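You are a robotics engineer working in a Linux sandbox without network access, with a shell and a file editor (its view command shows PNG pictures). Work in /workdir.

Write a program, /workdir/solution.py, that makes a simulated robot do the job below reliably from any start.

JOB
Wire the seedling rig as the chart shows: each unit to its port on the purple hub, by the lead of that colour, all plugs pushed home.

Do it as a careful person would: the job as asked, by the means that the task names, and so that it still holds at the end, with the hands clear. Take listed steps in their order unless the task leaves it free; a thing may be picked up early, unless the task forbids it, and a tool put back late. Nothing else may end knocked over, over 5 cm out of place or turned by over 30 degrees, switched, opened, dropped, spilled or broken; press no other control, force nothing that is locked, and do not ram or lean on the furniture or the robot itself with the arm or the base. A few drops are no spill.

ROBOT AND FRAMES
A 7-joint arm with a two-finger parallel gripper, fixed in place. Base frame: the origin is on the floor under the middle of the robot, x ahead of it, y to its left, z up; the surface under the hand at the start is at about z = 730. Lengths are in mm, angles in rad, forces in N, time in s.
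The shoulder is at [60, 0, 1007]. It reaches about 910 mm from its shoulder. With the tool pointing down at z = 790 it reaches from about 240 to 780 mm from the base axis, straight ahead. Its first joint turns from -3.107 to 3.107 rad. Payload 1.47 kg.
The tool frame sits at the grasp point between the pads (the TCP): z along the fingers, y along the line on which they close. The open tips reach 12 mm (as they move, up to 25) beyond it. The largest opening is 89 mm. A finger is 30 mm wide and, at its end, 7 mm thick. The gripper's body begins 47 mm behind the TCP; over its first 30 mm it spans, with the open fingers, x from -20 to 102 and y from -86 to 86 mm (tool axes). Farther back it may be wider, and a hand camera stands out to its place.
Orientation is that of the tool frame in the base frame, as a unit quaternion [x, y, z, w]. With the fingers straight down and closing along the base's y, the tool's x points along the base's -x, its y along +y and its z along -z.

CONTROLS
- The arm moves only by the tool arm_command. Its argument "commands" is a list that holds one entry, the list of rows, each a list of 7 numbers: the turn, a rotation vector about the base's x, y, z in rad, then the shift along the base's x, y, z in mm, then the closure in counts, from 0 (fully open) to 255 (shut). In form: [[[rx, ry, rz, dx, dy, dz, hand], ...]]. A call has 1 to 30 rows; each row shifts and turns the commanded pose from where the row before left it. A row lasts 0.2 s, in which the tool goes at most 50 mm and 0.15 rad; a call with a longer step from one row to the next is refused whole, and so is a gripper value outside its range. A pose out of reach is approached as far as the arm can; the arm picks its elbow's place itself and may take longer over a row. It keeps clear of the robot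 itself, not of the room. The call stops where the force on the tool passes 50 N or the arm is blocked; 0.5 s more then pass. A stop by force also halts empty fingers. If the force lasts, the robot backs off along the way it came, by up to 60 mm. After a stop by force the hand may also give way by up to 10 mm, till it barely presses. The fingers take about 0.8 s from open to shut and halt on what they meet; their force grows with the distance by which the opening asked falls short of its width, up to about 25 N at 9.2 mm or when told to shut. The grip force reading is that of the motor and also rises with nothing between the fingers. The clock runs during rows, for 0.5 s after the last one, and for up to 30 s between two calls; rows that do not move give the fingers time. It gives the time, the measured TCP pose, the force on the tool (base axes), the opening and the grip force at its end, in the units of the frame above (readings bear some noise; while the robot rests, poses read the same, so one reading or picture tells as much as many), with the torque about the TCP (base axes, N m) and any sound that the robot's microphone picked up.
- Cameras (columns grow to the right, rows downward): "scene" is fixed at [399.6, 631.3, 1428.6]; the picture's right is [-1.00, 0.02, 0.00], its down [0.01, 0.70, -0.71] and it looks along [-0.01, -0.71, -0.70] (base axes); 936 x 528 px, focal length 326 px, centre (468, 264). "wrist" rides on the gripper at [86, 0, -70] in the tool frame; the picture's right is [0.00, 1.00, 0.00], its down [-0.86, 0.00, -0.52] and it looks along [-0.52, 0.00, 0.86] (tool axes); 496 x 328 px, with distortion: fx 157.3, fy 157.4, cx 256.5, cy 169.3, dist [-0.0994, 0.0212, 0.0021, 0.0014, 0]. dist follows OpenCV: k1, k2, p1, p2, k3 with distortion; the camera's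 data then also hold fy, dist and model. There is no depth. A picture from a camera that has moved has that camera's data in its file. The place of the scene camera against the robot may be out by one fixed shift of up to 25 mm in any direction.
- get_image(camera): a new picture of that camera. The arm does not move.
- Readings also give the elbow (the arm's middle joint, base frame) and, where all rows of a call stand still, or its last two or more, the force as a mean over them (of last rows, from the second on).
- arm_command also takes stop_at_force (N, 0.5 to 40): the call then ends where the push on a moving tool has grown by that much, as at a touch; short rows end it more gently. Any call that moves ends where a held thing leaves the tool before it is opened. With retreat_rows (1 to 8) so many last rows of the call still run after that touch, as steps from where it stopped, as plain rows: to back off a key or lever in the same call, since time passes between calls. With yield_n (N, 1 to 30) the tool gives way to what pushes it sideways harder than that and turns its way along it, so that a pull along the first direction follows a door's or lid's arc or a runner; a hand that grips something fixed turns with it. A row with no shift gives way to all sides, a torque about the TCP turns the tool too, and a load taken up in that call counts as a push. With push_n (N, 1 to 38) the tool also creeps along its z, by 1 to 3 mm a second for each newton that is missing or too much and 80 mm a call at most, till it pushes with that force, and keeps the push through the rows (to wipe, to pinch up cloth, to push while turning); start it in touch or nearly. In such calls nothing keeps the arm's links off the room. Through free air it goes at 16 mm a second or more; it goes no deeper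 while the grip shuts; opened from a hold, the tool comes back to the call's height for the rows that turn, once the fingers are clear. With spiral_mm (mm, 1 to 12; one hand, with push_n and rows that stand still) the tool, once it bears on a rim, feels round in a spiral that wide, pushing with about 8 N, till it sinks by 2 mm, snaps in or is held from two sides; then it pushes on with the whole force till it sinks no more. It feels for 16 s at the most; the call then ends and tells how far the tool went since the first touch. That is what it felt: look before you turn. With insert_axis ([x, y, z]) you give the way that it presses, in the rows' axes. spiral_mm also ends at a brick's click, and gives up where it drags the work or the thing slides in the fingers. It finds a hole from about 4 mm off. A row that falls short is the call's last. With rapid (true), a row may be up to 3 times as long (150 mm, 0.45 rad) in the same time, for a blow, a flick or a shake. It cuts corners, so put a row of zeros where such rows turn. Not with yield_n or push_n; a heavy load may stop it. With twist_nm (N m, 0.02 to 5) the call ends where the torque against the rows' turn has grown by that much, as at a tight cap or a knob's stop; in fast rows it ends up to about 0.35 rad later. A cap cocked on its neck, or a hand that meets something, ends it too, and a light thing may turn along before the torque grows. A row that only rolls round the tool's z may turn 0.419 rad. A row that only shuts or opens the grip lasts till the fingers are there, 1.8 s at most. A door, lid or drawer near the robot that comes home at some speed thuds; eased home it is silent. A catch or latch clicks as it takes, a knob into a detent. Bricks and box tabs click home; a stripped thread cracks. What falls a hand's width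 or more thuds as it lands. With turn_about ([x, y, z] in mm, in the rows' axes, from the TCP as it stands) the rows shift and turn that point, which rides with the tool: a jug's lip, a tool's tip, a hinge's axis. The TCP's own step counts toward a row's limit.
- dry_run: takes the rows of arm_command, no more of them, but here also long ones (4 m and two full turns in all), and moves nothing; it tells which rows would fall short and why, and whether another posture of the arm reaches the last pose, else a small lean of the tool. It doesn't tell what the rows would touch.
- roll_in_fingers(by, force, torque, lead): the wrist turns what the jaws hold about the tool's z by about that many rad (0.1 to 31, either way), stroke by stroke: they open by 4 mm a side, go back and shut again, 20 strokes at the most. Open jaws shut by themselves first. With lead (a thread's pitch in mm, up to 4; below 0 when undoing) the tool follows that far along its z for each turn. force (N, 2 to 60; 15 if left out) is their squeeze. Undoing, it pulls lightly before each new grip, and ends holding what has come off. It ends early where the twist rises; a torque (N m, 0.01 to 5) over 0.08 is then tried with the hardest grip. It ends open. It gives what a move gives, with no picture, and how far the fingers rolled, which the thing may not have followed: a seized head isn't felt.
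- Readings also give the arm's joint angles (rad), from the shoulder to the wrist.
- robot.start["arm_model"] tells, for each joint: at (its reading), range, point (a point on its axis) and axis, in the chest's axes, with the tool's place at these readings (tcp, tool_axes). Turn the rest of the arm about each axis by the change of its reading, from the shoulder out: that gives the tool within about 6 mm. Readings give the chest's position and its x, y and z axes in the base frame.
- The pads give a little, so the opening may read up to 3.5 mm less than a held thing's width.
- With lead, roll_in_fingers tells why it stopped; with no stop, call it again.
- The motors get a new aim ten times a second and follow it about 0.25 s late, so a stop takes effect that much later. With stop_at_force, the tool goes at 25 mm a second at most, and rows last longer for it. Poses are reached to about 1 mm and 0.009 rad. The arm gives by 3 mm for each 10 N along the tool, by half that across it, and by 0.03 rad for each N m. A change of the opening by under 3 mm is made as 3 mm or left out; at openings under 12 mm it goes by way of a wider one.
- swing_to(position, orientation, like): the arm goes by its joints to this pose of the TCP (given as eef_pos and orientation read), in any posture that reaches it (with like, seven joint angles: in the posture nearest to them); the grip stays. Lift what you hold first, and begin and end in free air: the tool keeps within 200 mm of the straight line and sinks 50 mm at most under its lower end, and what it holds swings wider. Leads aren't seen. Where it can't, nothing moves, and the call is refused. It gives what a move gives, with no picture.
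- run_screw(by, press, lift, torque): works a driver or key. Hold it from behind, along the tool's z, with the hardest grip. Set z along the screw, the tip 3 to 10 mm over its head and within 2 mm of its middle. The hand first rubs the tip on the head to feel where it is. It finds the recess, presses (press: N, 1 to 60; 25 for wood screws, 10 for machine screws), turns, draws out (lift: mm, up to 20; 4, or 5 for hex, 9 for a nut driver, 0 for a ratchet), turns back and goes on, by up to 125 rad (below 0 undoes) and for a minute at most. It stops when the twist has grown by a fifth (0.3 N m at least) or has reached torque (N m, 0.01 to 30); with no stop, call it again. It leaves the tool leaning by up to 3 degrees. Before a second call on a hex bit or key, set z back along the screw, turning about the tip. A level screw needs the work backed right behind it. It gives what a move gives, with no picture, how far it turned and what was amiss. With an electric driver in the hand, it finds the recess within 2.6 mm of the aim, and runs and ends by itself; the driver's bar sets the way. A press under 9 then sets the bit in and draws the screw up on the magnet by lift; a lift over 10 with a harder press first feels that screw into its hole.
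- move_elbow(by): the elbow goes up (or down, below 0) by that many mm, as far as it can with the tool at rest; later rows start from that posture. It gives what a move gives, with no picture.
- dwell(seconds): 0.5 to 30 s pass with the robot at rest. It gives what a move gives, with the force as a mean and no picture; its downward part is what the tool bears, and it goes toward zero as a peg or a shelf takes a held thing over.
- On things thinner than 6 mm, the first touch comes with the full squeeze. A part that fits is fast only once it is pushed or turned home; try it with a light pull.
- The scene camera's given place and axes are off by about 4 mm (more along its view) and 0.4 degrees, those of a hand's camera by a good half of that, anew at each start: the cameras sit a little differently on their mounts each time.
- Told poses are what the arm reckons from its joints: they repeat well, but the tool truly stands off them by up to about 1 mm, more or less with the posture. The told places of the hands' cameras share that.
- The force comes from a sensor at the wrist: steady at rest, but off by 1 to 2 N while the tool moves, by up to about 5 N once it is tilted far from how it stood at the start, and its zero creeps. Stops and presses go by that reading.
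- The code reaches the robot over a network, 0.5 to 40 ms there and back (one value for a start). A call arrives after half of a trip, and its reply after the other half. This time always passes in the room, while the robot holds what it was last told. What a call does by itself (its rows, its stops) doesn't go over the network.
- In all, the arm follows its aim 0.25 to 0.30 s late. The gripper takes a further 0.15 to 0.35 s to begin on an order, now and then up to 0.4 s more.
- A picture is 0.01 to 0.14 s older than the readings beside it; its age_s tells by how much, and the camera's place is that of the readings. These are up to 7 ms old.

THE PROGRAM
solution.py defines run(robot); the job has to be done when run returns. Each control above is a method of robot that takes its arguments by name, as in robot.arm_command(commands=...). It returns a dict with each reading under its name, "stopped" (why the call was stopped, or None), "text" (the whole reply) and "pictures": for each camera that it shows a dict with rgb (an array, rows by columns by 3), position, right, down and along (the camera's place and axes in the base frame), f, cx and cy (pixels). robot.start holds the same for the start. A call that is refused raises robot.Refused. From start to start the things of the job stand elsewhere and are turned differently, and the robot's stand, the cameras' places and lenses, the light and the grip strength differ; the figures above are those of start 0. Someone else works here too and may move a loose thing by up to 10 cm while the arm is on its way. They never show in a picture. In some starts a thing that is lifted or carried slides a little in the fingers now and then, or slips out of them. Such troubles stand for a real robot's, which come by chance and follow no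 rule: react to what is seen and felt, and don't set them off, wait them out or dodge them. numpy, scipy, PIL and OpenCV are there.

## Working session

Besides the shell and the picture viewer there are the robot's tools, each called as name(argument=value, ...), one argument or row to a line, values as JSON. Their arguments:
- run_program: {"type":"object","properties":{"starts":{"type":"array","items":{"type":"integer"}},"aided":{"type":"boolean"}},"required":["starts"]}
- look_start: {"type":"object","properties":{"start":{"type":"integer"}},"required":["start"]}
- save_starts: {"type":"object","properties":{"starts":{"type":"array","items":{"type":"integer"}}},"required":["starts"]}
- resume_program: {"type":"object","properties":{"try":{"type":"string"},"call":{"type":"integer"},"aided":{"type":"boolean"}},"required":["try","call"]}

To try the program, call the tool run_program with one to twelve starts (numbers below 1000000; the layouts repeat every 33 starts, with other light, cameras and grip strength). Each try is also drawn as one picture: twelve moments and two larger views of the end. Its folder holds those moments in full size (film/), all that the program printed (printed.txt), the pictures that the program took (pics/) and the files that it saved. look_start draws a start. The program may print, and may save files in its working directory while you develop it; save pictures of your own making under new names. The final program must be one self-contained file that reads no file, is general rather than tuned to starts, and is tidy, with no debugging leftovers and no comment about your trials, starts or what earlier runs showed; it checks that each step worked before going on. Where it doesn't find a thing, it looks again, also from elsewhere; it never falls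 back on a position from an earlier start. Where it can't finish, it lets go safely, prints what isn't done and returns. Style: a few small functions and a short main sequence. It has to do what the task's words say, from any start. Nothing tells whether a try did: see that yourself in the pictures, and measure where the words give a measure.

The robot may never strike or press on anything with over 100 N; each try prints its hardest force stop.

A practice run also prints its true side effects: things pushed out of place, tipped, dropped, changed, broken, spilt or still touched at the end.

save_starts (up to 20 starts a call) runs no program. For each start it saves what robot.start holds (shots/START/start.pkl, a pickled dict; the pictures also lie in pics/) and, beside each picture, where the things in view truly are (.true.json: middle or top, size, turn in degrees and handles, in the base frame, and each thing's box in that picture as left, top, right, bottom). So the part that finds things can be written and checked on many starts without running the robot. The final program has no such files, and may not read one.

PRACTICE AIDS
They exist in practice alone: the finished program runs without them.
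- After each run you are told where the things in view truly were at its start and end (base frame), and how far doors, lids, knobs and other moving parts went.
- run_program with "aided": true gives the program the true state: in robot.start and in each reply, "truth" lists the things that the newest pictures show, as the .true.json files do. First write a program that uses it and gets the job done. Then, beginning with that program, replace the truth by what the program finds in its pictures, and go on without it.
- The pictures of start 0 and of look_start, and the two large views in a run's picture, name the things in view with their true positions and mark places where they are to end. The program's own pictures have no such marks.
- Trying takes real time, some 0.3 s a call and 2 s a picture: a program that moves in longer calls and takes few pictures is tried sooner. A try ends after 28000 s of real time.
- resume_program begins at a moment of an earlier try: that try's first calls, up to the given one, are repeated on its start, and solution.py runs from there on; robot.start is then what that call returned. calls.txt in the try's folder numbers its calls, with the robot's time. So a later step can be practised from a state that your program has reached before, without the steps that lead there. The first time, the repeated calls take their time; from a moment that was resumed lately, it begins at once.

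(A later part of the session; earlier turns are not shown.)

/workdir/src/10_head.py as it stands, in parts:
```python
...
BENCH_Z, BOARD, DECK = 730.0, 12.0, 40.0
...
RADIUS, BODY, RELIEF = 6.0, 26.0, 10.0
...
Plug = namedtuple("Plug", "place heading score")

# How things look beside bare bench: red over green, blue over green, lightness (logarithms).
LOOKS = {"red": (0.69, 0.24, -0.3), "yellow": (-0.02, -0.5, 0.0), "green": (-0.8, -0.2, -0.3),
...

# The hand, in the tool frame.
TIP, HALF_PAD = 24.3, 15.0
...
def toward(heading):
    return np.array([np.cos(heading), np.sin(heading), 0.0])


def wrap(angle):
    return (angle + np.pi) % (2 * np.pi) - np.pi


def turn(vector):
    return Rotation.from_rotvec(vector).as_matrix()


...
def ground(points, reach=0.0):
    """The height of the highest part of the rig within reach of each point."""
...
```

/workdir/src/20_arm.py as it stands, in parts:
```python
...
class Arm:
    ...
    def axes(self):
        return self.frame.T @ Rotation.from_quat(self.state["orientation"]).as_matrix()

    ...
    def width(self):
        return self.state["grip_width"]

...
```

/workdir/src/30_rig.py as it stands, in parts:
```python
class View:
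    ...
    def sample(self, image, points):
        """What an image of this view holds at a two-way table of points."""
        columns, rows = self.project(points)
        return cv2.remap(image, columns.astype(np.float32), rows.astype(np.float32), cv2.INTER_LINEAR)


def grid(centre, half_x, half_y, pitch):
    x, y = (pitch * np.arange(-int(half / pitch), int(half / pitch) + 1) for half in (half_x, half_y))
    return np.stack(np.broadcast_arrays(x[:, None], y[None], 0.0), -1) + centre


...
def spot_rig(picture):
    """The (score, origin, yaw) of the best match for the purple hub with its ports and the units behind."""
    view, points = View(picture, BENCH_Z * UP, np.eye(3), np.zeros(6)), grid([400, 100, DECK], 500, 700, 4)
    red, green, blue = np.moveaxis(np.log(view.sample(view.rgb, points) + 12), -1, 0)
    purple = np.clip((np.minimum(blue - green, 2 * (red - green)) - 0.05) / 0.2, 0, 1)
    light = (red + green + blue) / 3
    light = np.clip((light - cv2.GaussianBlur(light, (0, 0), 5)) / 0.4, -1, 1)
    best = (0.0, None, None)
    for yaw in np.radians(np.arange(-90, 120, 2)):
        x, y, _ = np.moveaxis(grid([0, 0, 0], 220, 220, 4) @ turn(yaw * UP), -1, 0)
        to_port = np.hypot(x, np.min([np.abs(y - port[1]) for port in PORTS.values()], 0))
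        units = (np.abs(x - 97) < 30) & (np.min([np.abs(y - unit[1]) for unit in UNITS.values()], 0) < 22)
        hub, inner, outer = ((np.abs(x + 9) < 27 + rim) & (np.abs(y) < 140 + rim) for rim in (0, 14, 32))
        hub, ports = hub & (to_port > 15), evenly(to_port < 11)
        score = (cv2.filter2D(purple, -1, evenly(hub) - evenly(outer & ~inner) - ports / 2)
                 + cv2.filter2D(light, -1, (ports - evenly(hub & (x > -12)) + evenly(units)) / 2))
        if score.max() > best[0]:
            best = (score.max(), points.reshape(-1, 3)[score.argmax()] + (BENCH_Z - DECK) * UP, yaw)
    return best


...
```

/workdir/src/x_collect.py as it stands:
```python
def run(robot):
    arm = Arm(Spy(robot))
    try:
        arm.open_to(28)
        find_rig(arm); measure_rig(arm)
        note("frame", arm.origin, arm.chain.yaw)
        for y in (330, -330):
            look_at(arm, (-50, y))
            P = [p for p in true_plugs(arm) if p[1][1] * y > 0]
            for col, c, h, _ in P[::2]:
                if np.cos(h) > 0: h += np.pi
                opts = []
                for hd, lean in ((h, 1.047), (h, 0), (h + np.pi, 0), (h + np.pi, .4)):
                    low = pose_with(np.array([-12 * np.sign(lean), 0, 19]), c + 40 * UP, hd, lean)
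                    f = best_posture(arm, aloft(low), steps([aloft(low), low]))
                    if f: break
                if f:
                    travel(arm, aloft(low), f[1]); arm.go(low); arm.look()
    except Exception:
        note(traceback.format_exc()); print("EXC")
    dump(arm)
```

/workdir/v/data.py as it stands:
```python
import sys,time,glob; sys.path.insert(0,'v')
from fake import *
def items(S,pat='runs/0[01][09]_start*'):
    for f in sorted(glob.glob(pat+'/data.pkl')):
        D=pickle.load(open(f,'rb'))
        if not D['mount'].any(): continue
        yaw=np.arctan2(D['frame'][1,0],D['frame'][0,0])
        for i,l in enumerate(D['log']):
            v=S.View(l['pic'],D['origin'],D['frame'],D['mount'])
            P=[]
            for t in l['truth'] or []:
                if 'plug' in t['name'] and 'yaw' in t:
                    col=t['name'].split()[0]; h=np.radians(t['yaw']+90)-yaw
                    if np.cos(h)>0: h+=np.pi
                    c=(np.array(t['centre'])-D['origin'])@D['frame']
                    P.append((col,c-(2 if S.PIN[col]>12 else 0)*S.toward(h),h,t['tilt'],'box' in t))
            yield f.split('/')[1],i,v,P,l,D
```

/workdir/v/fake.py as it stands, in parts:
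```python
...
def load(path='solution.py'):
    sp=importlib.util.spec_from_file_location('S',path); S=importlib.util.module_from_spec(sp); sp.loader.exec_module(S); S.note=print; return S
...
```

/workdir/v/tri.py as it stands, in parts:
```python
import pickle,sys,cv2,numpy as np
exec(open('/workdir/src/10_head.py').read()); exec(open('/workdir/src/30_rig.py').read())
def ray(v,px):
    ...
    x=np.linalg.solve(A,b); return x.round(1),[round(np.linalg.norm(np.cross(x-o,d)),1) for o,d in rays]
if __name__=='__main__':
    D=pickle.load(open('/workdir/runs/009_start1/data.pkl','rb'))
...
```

View /workdir/v/a.png

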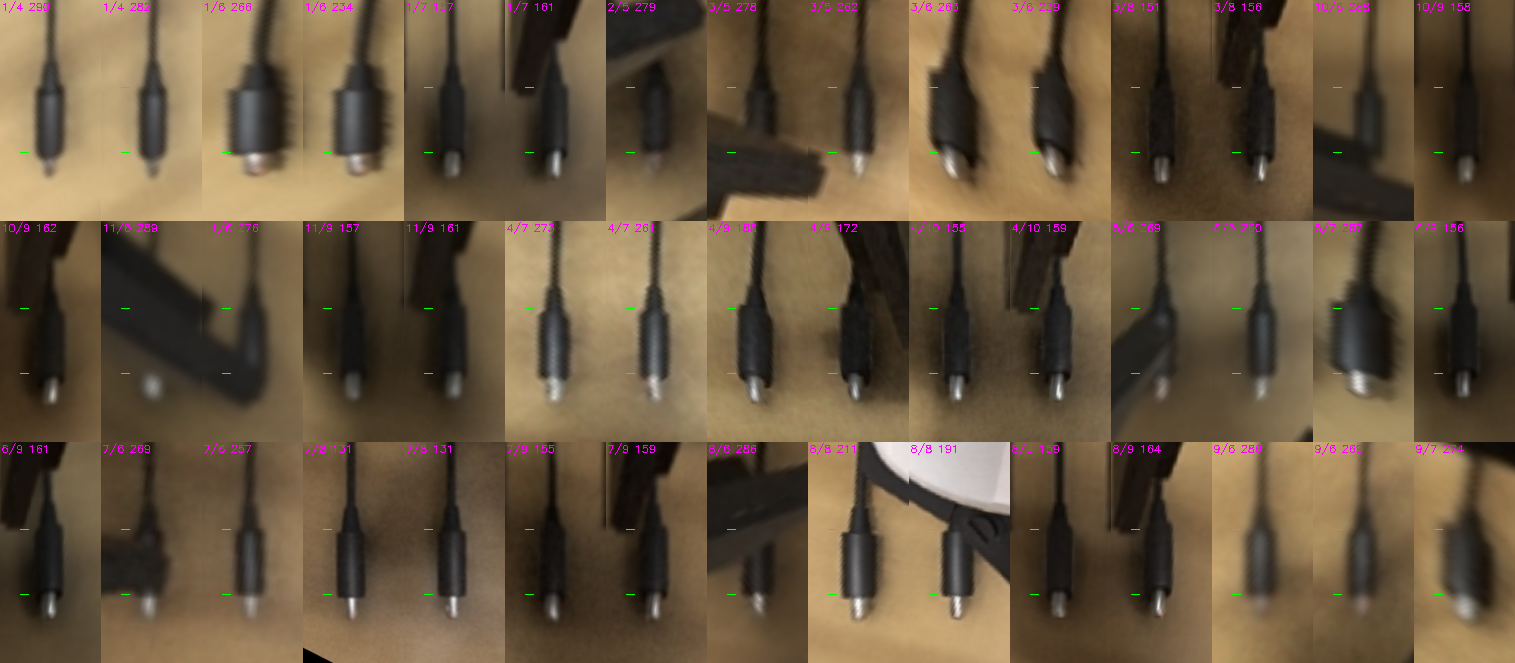

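```bash
cd /workdir && python - <<'E'
s=open('/workdir/src/10_head.py').read()
a=s.index('# How things look'); b=s.index('# The hand, in')
s=s[:a]+'''# How each lead differs from the bench: red over green, blue over green, lightness (see shades).
LOOKS = {"red": (0.69, 0.24, 0.0), "yellow": (-0.02, -0.55, 0.0), "green": (-0.83, -0.21, 0.0),
         "blue": (-0.42, 0.77, 0.0), "white": (-0.16, 0.28, 0.17), "black": (-0.1, 0.2, -0.4)}

'''+s[b:]
open('/workdir/src/10_head.py','w').write(s)
E
cat > src/40_see.py <<'E'
def shades(rgb):
    """Red over green, blue over green and half the lightness, as logarithms."""
    red, green, blue = np.moveaxis(np.log(rgb + 8), -1, 0)
    return np.stack([red - green, blue - green, (red + green + blue) / 6], -1)


class Sight:
    """A picture of the hand camera, read for leads."""

    def __init__(self, arm, view):
        self.view, self.hand = view, (arm.place, arm.axes, arm.width)
        seen = (shades(view.rgb) - arm.tint).astype(np.float32)
        self.maps = {colour: seen @ np.float32(look) / np.float32(np.dot(look, look)) for colour, look in LOOKS.items()}
        self.vivid = {colour: np.linalg.norm((seen - LOOKS[colour])[..., :2], axis=2) < gap * np.hypot(*LOOKS[colour][:2])
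                      for colour, gap in (("red", 0.55), ("yellow", 0.6), ("green", 0.55), ("blue", 0.35))}

    def shows(self, points):
        """Which points lie in the picture and not behind the hand."""
        place, axes, width = self.hand
        eye, rays = (self.view.place - place) @ axes, (points - self.view.place) @ axes
        shows = self.view.sample(np.ones_like(self.view.rgb[..., 0]), points) > 0.99
        for x in (HALF_PAD + 2, 0, -HALF_PAD):
            _, y, z = np.moveaxis(eye + rays * ((x - eye[0]) / np.minimum(rays[..., :1], -1e-3)), -1, 0)
            off = np.abs(y) - width / 2
            shows &= ~((z < TIP + 3) & (off > -2) & (off < 13 + 0.75 * (TIP - z)) | (z < -38) & (np.abs(y) < 90))
        return shows

    def read(self, colour, points):
        """How much the points look like a lead (1 above the bench), and which of them tell."""
        others = np.any([mask for name, mask in self.vivid.items() if name != colour], 0).astype(np.float32)
        return self.view.sample(self.maps[colour], points), self.shows(points) & (self.view.sample(others, points) < 0.2)

    def match(self, colour, places, ways):
        """How well (up to 1) a plug fits with its body's middle at each place and its pin along each way."""
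        ahead, aside, _ = grid([-6, 0, 0], 27, 12, 1.5).reshape(-1, 3).T
        half = np.interp(ahead, (-BODY / 2 - RELIEF, -BODY / 2 - 1, -BODY / 2 + 1), (2.2, 4.2, RADIUS))
        shape = np.clip(0.5 + np.minimum(half - np.abs(aside), BODY / 2 - ahead) / 2.5, 0, 1)
        across = np.cross(ways, places - self.view.place)
        across /= np.linalg.norm(across, axis=1)[:, None]
        points = places[:, None] + ahead[:, None] * ways[:, None] + aside[:, None] * across[:, None]
        seen, tells = self.read(colour, points)
        weight = tells * np.where((ahead > BODY / 2 + 1) & (np.abs(aside) < 3.5), 0.2, 1.0) + 1e-6
        weight /= weight.sum(1, keepdims=True)
        seen, model = (part - (weight * part).sum(1, keepdims=True) for part in (seen, shape))
        both, own = (weight * seen * model).sum(1), (weight * model * model).sum(1) + 1e-6
        likeness = both / np.sqrt(own * ((weight * seen * seen).sum(1) + 1e-6))
        return likeness * np.clip(both / own / 0.6, 0, 1) * np.clip(tells[:, shape > 0.5].mean(1) / 0.8, 0, 1)

    def fit(self, colour, place):
        """The lying plug that fits best near a place."""
        heading = 0.0
        for step, turns in ((4.0, np.arange(20) * np.pi / 10), (2.0, (-0.16, -0.08, 0, 0.08, 0.16)),
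                            (1.0, (-0.04, 0, 0.04)), (0.5, (-0.02, 0, 0.02))):
            trials = [(spot, heading + by) for spot in grid(place, step, step, step).reshape(-1, 3) for by in turns]
            scores = self.match(colour, np.array([spot for spot, _ in trials]), np.array([toward(h) for _, h in trials]))
            place, heading = trials[scores.argmax()]
        return Plug(place, wrap(heading), scores.max())

    def plugs(self, colour, centre, reach):
        """The plugs of a lead that lie within reach of a centre, best first."""
        points = grid(centre, reach + 20, reach + 20, 2)
        points[..., 2] = ground(points) + RADIUS
        seen, tells = self.read(colour, points)
        blur = lambda image, width: cv2.GaussianBlur(np.float32(image), (0, 0), width)
        bump = blur(seen * tells, 2.2) / (blur(tells, 2.2) + 0.02) - blur(seen * tells, 7) / (blur(tells, 7) + 0.02)
        x, y, _ = np.moveaxis(points, -1, 0)
        bump *= tells & (x > -215) & (x < 155) & (np.abs(y - 20) < 580) & (np.hypot(x - centre[0], y - centre[1]) < reach)
        peaks = (bump == cv2.dilate(bump, np.ones((7, 7)))) & (bump > 0.15)
        found = []
        for plug in sorted((self.fit(colour, place) for place in points[peaks][np.argsort(-bump[peaks])[:10]]),
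                           key=lambda plug: -plug.score):
            if plug.score > 0.6 and all(np.linalg.norm(plug.place - other.place) > 11 for other in found):
                found.append(plug)
        return found
E
cat src/10_head.py src/20_arm.py src/30_rig.py src/40_see.py src/dev.py src/x_collect.py > solution.py
cat > v/det.py <<'E'
from data import *
import cv2
S=load()
class A: pass
def fake_arm(l,D,tint):
    a=A(); st=l['state']; a.place=(np.array(st['eef_pos'])-D['origin'])@D['frame']; a.axes=D['frame'].T@Rotation.from_quat(st['orientation']).as_matrix(); a.width=st['grip_width']; a.tint=tint; return a
tints={}; tiles=[]; res={}; false={}; miss={}
COL={'red':(0,0,255),'yellow':(0,255,255),'green':(0,255,0),'blue':(255,0,0),'white':(255,255,255),'black':(255,0,255)}
def crop(v,c,h,txt):
    im=v.sample(v.rgb,S.grid([0,0,0],45,25,0.5)@S.turn(h*S.UP).T+c)[...,::-1].astype(np.uint8).copy()
    for k,t in enumerate(txt.split('|')): cv2.putText(im,t,(1,10+11*k),0,0.35,(255,0,255))
    cv2.circle(im,(50,90),2,(0,255,0)); return im
if __name__=='__main__':
  for run,i,v,P,l,D in items(S):
    if run not in tints:
        tints[run]=np.median(S.shades(v.sample(v.rgb,S.grid([-100,0,0],40,300,4))).reshape(-1,3),0)
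    if i<5: continue
    arm=fake_arm(l,D,tints[run]); si=S.Sight(arm,v); reach=0.85*v.place[2]+20
    t=time.time()
    for col in (('red','green','black') if v.place[1]>0 else ('yellow','white','blue')):
        F=si.plugs(col,v.place*[1,1,0],reach)
        T=[p for p in P if p[0]==col]
        for f in F:
            d=[np.linalg.norm((f.place-p[1])[:2]) for p in T]
            tag=f"{run[9:]}/{i} {col}|{f.score:.2f}"
            if d and min(d)<8:
                p=T[int(np.argmin(d))]
                off=(f.place-p[1])@S.turn(p[2]*S.UP); res.setdefault(col,[]).append([f.score,off[0],off[1],np.degrees(S.wrap(f.heading-p[2]))])
                if abs(res[col][-1][3])>15 or abs(off[0])>4 or f.score<.75: tiles.append(crop(v,f.place,f.heading,tag+'|true'))
            elif len(T)==2 or f.score<0.8:
                false.setdefault(col,[]).append(round(f.score,2))
                if f.score>0.68: tiles.append(crop(v,f.place,f.heading,tag+'|false'))
            else: res.setdefault(col+'?',[]).append([f.score,0,0,0])
        for p in T:
            pts=S.grid([0,0,0],18,6,2)@S.turn(p[2]*S.UP).T+p[1]
            if np.linalg.norm((p[1]-v.place)[:2])<reach-8 and si.shows(pts).all() and not any(np.linalg.norm((f.place-p[1])[:2])<8 for f in F): miss[col]=miss.get(col,0)+1; tiles.append(crop(v,p[1],p[2],f"{run[9:]}/{i} {col}|missed"))
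  print('time',time.time()-t,'miss',miss); print({k:(len(a),float(max(a))) for k,a in false.items()})
  for k,a in res.items():
    a=np.array(a); print(k,len(a),*[np.percentile(a[:,j],[5,50,95]).round(2) for j in range(4)])
  print(len(tiles)); tiles=tiles[:60]
  while len(tiles)%15: tiles.append(np.zeros_like(tiles[0]))
  if tiles: cv2.imwrite('v/a.png',np.vstack([np.hstack(tiles[i:i+15]) for i in range(0,len(tiles),15)]))
E
time python v/det.py
```

```text
time 0.48668956756591797 miss {'black': 1}
{'green': (5, 0.79), 'black': (63, 0.86), 'yellow': (76, 0.91), 'white': (26, 0.79), 'red': (6, 0.82), 'blue': (14, 0.78)}
red 42 [0.79 0.97 0.98] [-2.73  0.49  4.69] [-1.66 -0.46  0.87] [ -1.54   0.59 177.57]
green 42 [0.82 0.97 0.98] [-1.63  0.76  2.45] [-1.46 -0.37  0.77] [-170.06    0.39  176.93]
black 28 [0.73 0.88 0.93] [-4.45  1.27  5.74] [-3.81 -0.64  1.92] [-17.03   0.3  170.11]
yellow 36 [0.7  0.94 0.97] [-4.33 -0.09  2.09] [-3.16 -0.3   0.48] [-3.5  -0.61 65.54]
white? 33 [0.82 0.94 0.96] [0. 0. 0.] [0. 0. 0.] [0. 0. 0.]
blue 35 [0.83 0.96 0.98] [-2.84 -0.16  1.45] [-1.34 -0.65  0.32] [ -0.89   0.51 179.47]
140
real	0m43.469s
user	0m38.743s
sys	0m6.425s
```

View /workdir/v/a.png

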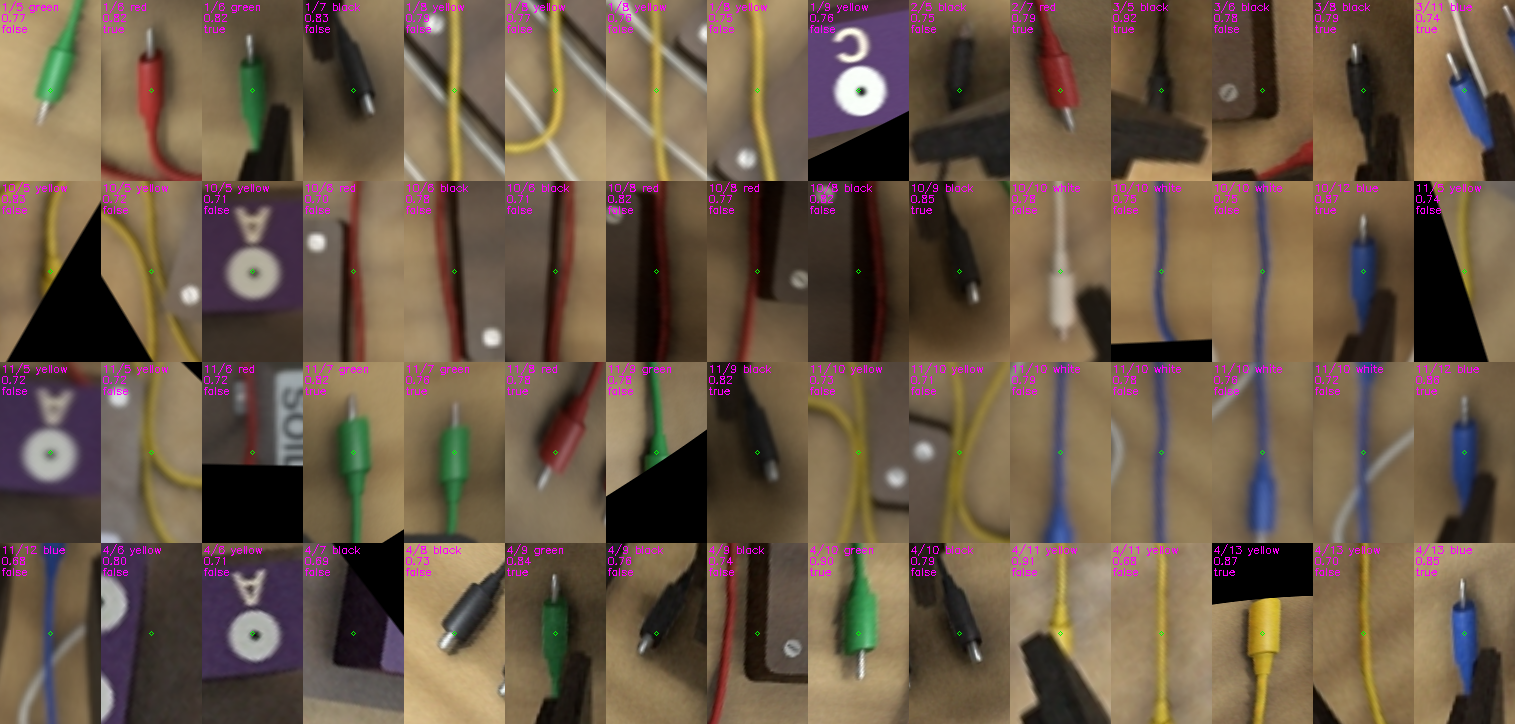

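```bash
cd /workdir && python - <<'E'
s=open('/workdir/src/10_head.py').read()
a=s.index('# How each lead'); b=s.index('# The hand, in')
s=s[:a]+'''# How a colour differs from the bench's (see shades), and the share of that which greys reach too.
HUES = {"red": (0.69, 0.24, 0.05), "yellow": (-0.02, -0.55, 0.05), "green": (-0.83, -0.21, 0.15),
        "blue": (-0.42, 0.77, 0.4), "grey": (-0.16, 0.28, 0.0)}

'''+s[b:]
open('/workdir/src/10_head.py','w').write(s)
s=open('/workdir/src/40_see.py').read()
s=s.replace('half the lightness','lightness').replace("(red + green + blue) / 6","(red + green + blue) / 3")
a=s.index('        seen = (shades'); b=s.index('    def shows')
s=s[:a]+'''        seen = shades(view.rgb) - arm.tint
        self.vivid = {name: np.clip((seen[..., :2] @ hue / np.dot(hue, hue) - floor) / (1 - floor), 0, 1.1)
                      for name, (*hue, floor) in HUES.items()}
        self.vivid["green"] *= self.vivid["blue"] < 0.2
        grey = 0.4 * self.vivid.pop("grey")
        self.maps = dict(self.vivid, white=grey + 1.8 * seen[..., 2], black=grey - 0.8 * seen[..., 2])

'''+s[b:]
a=s.index('        others = np.any'); b=s.index('    def match')
s=s[:a]+'''        others = np.max([image for name, image in self.vivid.items() if name != colour], 0)
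        seen, other = (self.view.sample(np.float32(image), points) for image in (self.maps[colour], others))
        return seen, self.shows(points) & (other < (0.2 if colour in ("white", "black") else 0.3 + seen))

'''+s[b:]
a=s.index('    def fit('); b=s.index('    def plugs')
s=s[:a]+'''    def best_of(self, colour, place, step, headings):
        trials = list(itertools.product(grid(place, step, step, step).reshape(-1, 3), headings))
        scores = self.match(colour, np.array([spot for spot, _ in trials]), np.array([toward(h) for _, h in trials]))
        return Plug(*trials[scores.argmax()], scores.max())

    def fit(self, colour, place):
        """The lying plug that fits best near a place."""
        rough, fits = self.best_of(colour, place, 3.0, np.arange(20) * np.pi / 10), []
        for plug in (rough, rough._replace(heading=rough.heading + np.pi)):
            for step in (3.0, 3.0, 1.5, 1.5, 0.8, 0.4):
                plug = self.best_of(colour, plug.place, step, wrap(plug.heading + step * np.array([0, -0.05, 0.05])))
            fits.append(plug)
        return max(fits, key=lambda plug: plug.score)

'''+s[b:]
open('/workdir/src/40_see.py','w').write(s)
E
cat src/10_head.py src/20_arm.py src/30_rig.py src/40_see.py src/dev.py src/x_collect.py > solution.py
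sed -i 's/f.score>0.68/f.score>0.76/; s/or f.score<.75/or f.score<.85/' v/det.py; time python v/det.py
```

```text
time 0.593311071395874 miss {}
{'black': (25, 0.87), 'yellow': (42, 0.91), 'red': (8, 0.82), 'white': (30, 0.8), 'green': (4, 0.86), 'blue': (1, 0.63)}
red 42 [0.81 0.97 0.99] [-1.81  0.46  2.23] [-1.81 -0.5   0.96] [ -1.8    0.56 167.98]
green 42 [0.8  0.97 0.98] [-1.33  1.04  1.95] [-1.52 -0.5   0.83] [ -1.16   0.43 176.45]
black 27 [0.79 0.88 0.94] [-1.69  1.83  6.56] [-3.78 -0.75  0.76] [-17.63  -0.45   1.46]
yellow 36 [0.76 0.96 0.98] [-4.86  0.31  2.22] [-1.85 -0.21  0.4 ] [-3.17 -0.44  1.36]
white? 28 [0.83 0.92 0.96] [0. 0. 0.] [0. 0. 0.] [0. 0. 0.]
blue 35 [0.76 0.96 0.98] [-1.74 -0.13  1.68] [-1.32 -0.61  0.4 ] [ -0.55   0.59 177.61]
64
real	1m0.281s
user	0m59.336s
sys	0m2.477s
```

View /workdir/v/a.png

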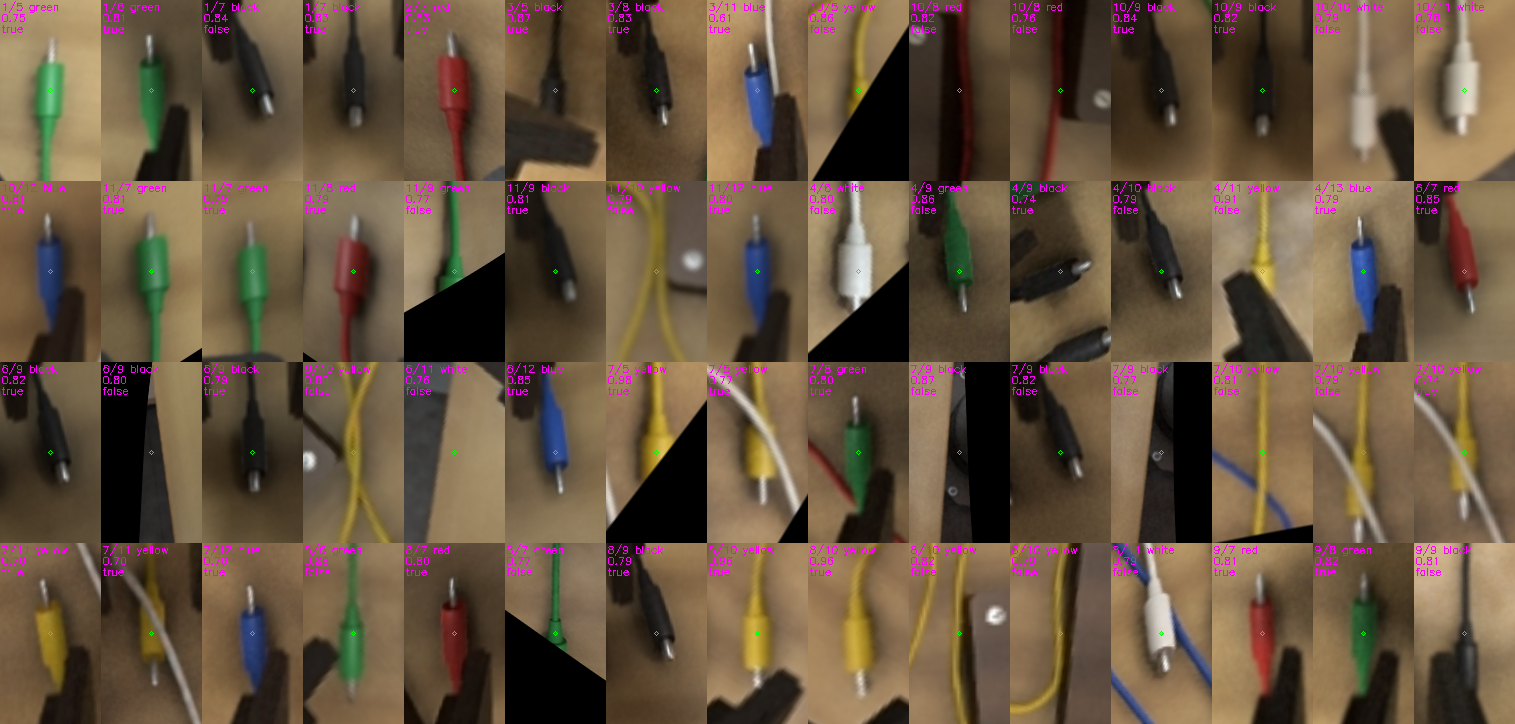

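```bash
cd /workdir && python - <<'E'
s=open('/workdir/src/40_see.py').read()
s=s.replace("np.clip(tells[:, shape > 0.5].mean(1) / 0.8, 0, 1)","np.clip(shows[:, np.abs(ahead) < BODY / 2 + 4].mean(1) / 0.8, 0, 1)")
s=s.replace('''        seen, tells = self.read(colour, points)
        weight = tells *''','''        (seen, tells), shows = self.read(colour, points), self.shows(points)
        weight = tells * shows *''')
s=s.replace('''return seen, self.shows(points) & (other < (0.2 if colour in ("white", "black") else 0.3 + seen))''','''return seen, other < (0.2 if colour in ("white", "black") else 0.3 + seen)''')
s=s.replace('''        seen, tells = self.read(colour, points)
        blur =''','''        seen, tells = self.read(colour, points)
        tells &= self.shows(points)
        blur =''')
s=s.replace("(x > -215)","(x > -200)")
open('/workdir/src/40_see.py','w').write(s)
E
cat src/10_head.py src/20_arm.py src/30_rig.py src/40_see.py src/dev.py src/x_collect.py > solution.py
time python v/det.py
```

```text
time 0.6401691436767578 miss {}
{'black': (53, 0.93), 'yellow': (42, 0.94), 'white': (38, 0.8), 'red': (8, 0.82), 'green': (3, 0.77), 'blue': (2, 0.63)}
red 42 [0.96 0.98 0.99] [-0.7   0.76  2.16] [-1.52 -0.51  0.96] [-0.56  0.55  1.73]
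green 43 [0.9  0.97 0.98] [-0.29  1.18  2.97] [-1.52 -0.51  0.81] [-2.73  0.41  1.31]
black 30 [0.75 0.88 0.94] [-1.42  1.66  3.85] [-3.61 -1.04  1.19] [-15.09  -0.5    1.24]
yellow 33 [0.76 0.95 0.98] [-4.47  0.43  2.38] [-1.41 -0.32  0.4 ] [-2.75 -0.44  1.38]
white? 30 [0.83 0.92 0.97] [0. 0. 0.] [0. 0. 0.] [0. 0. 0.]
blue 35 [0.88 0.96 0.98] [-1.37  0.5   3.87] [-1.32 -0.69  0.4 ] [-2.96  0.4   1.37]
63
real	0m59.184s
user	0m58.034s
sys	0m2.515s
```

View /workdir/v/a.png

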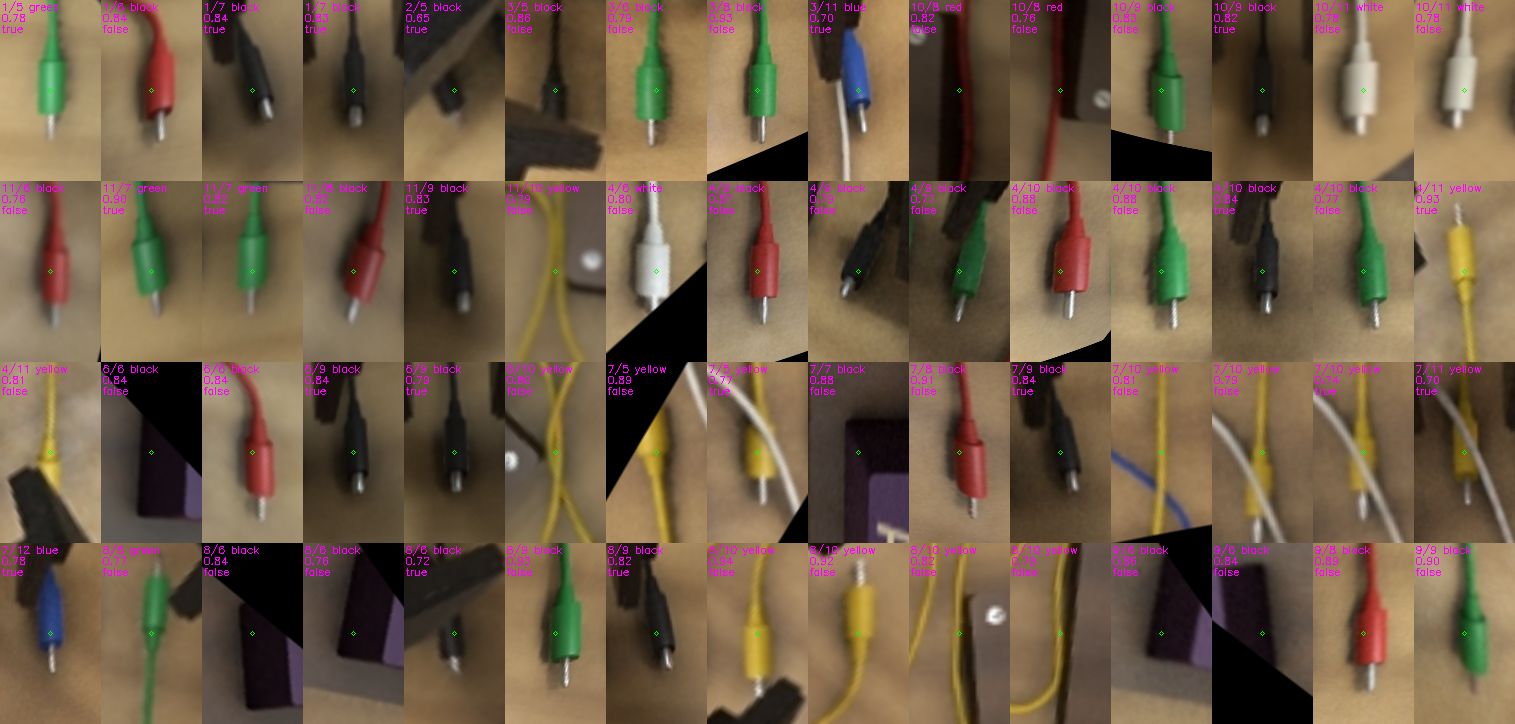

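```bash
cd /workdir && python - <<'E'
s=open('/workdir/src/40_see.py').read()
a=s.index('        (seen, tells), shows'); b=s.index('    def best_of')
s=s[:a]+'''        seen, tells = self.read(colour, points)
        weight = tells * np.where((ahead > BODY / 2 + 1) & (np.abs(aside) < 3.5), 0.1, 1.0) + 1e-6
        weight /= weight.sum(1, keepdims=True)
        seen, model = (part - (weight * part).sum(1, keepdims=True) for part in (seen, shape))
        both, own = (weight * seen * model).sum(1), (weight * model * model).sum(1) + 1e-6
        likeness = both / np.sqrt(own * ((weight * seen * seen).sum(1) + 1e-6))
        body = (np.abs(ahead) < BODY / 2 + 3) & (np.abs(aside) < RADIUS)
        return likeness * np.clip(both / own / 0.6, 0, 1) * np.clip(tells[:, body].mean(1) / 0.8, 0, 1)

'''+s[b:]
s=s.replace('''return seen, other < (0.2 if colour in ("white", "black") else 0.3 + seen)''','''return seen, self.shows(points) & (other < (0.2 if colour in ("white", "black") else 0.3 + seen))''')
s=s.replace("        tells &= self.shows(points)\n","")
s=s.replace("off < 13 + 0.75 * (TIP - z)","off < 16 + 0.75 * (TIP - z)")
s=s.replace('''        peaks = (bump == cv2.dilate(bump, np.ones((7, 7)))) & (bump > 0.15)''','''        peaks = (bump == cv2.dilate(bump, np.ones((7, 7)))) & (bump > 0.15) & (ground(points, 10) < DECK)''')
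open('/workdir/src/40_see.py','w').write(s)
E
cat src/10_head.py src/20_arm.py src/30_rig.py src/40_see.py src/dev.py src/x_collect.py > solution.py
time python v/det.py
```

```text
time 0.6425542831420898 miss {}
{'yellow': (46, 0.95), 'black': (11, 0.86), 'red': (6, 0.81), 'white': (23, 0.8), 'green': (4, 0.83)}
red 42 [0.91 0.97 0.99] [-0.87  0.76  2.86] [-1.67 -0.39  0.96] [-3.14  0.56  1.7 ]
green 42 [0.89 0.97 0.98] [-0.57  1.2   4.17] [-1.68 -0.52  0.82] [-2.82  0.33  1.09]
black 30 [0.79 0.88 0.94] [-1.42  1.91  3.92] [-3.71 -0.97  1.19] [-14.76  -0.45   1.14]
yellow 33 [0.76 0.95 0.98] [-4.79  0.41  2.22] [-1.41 -0.32  0.43] [-3.03 -0.44  1.38]
white? 27 [0.81 0.92 0.96] [0. 0. 0.] [0. 0. 0.] [0. 0. 0.]
blue 35 [0.81 0.96 0.98] [-1.37  0.5   4.84] [-1.38 -0.69  0.56] [-6.33  0.4   1.37]
46
real	0m51.649s
user	0m50.888s
sys	0m2.031s
```

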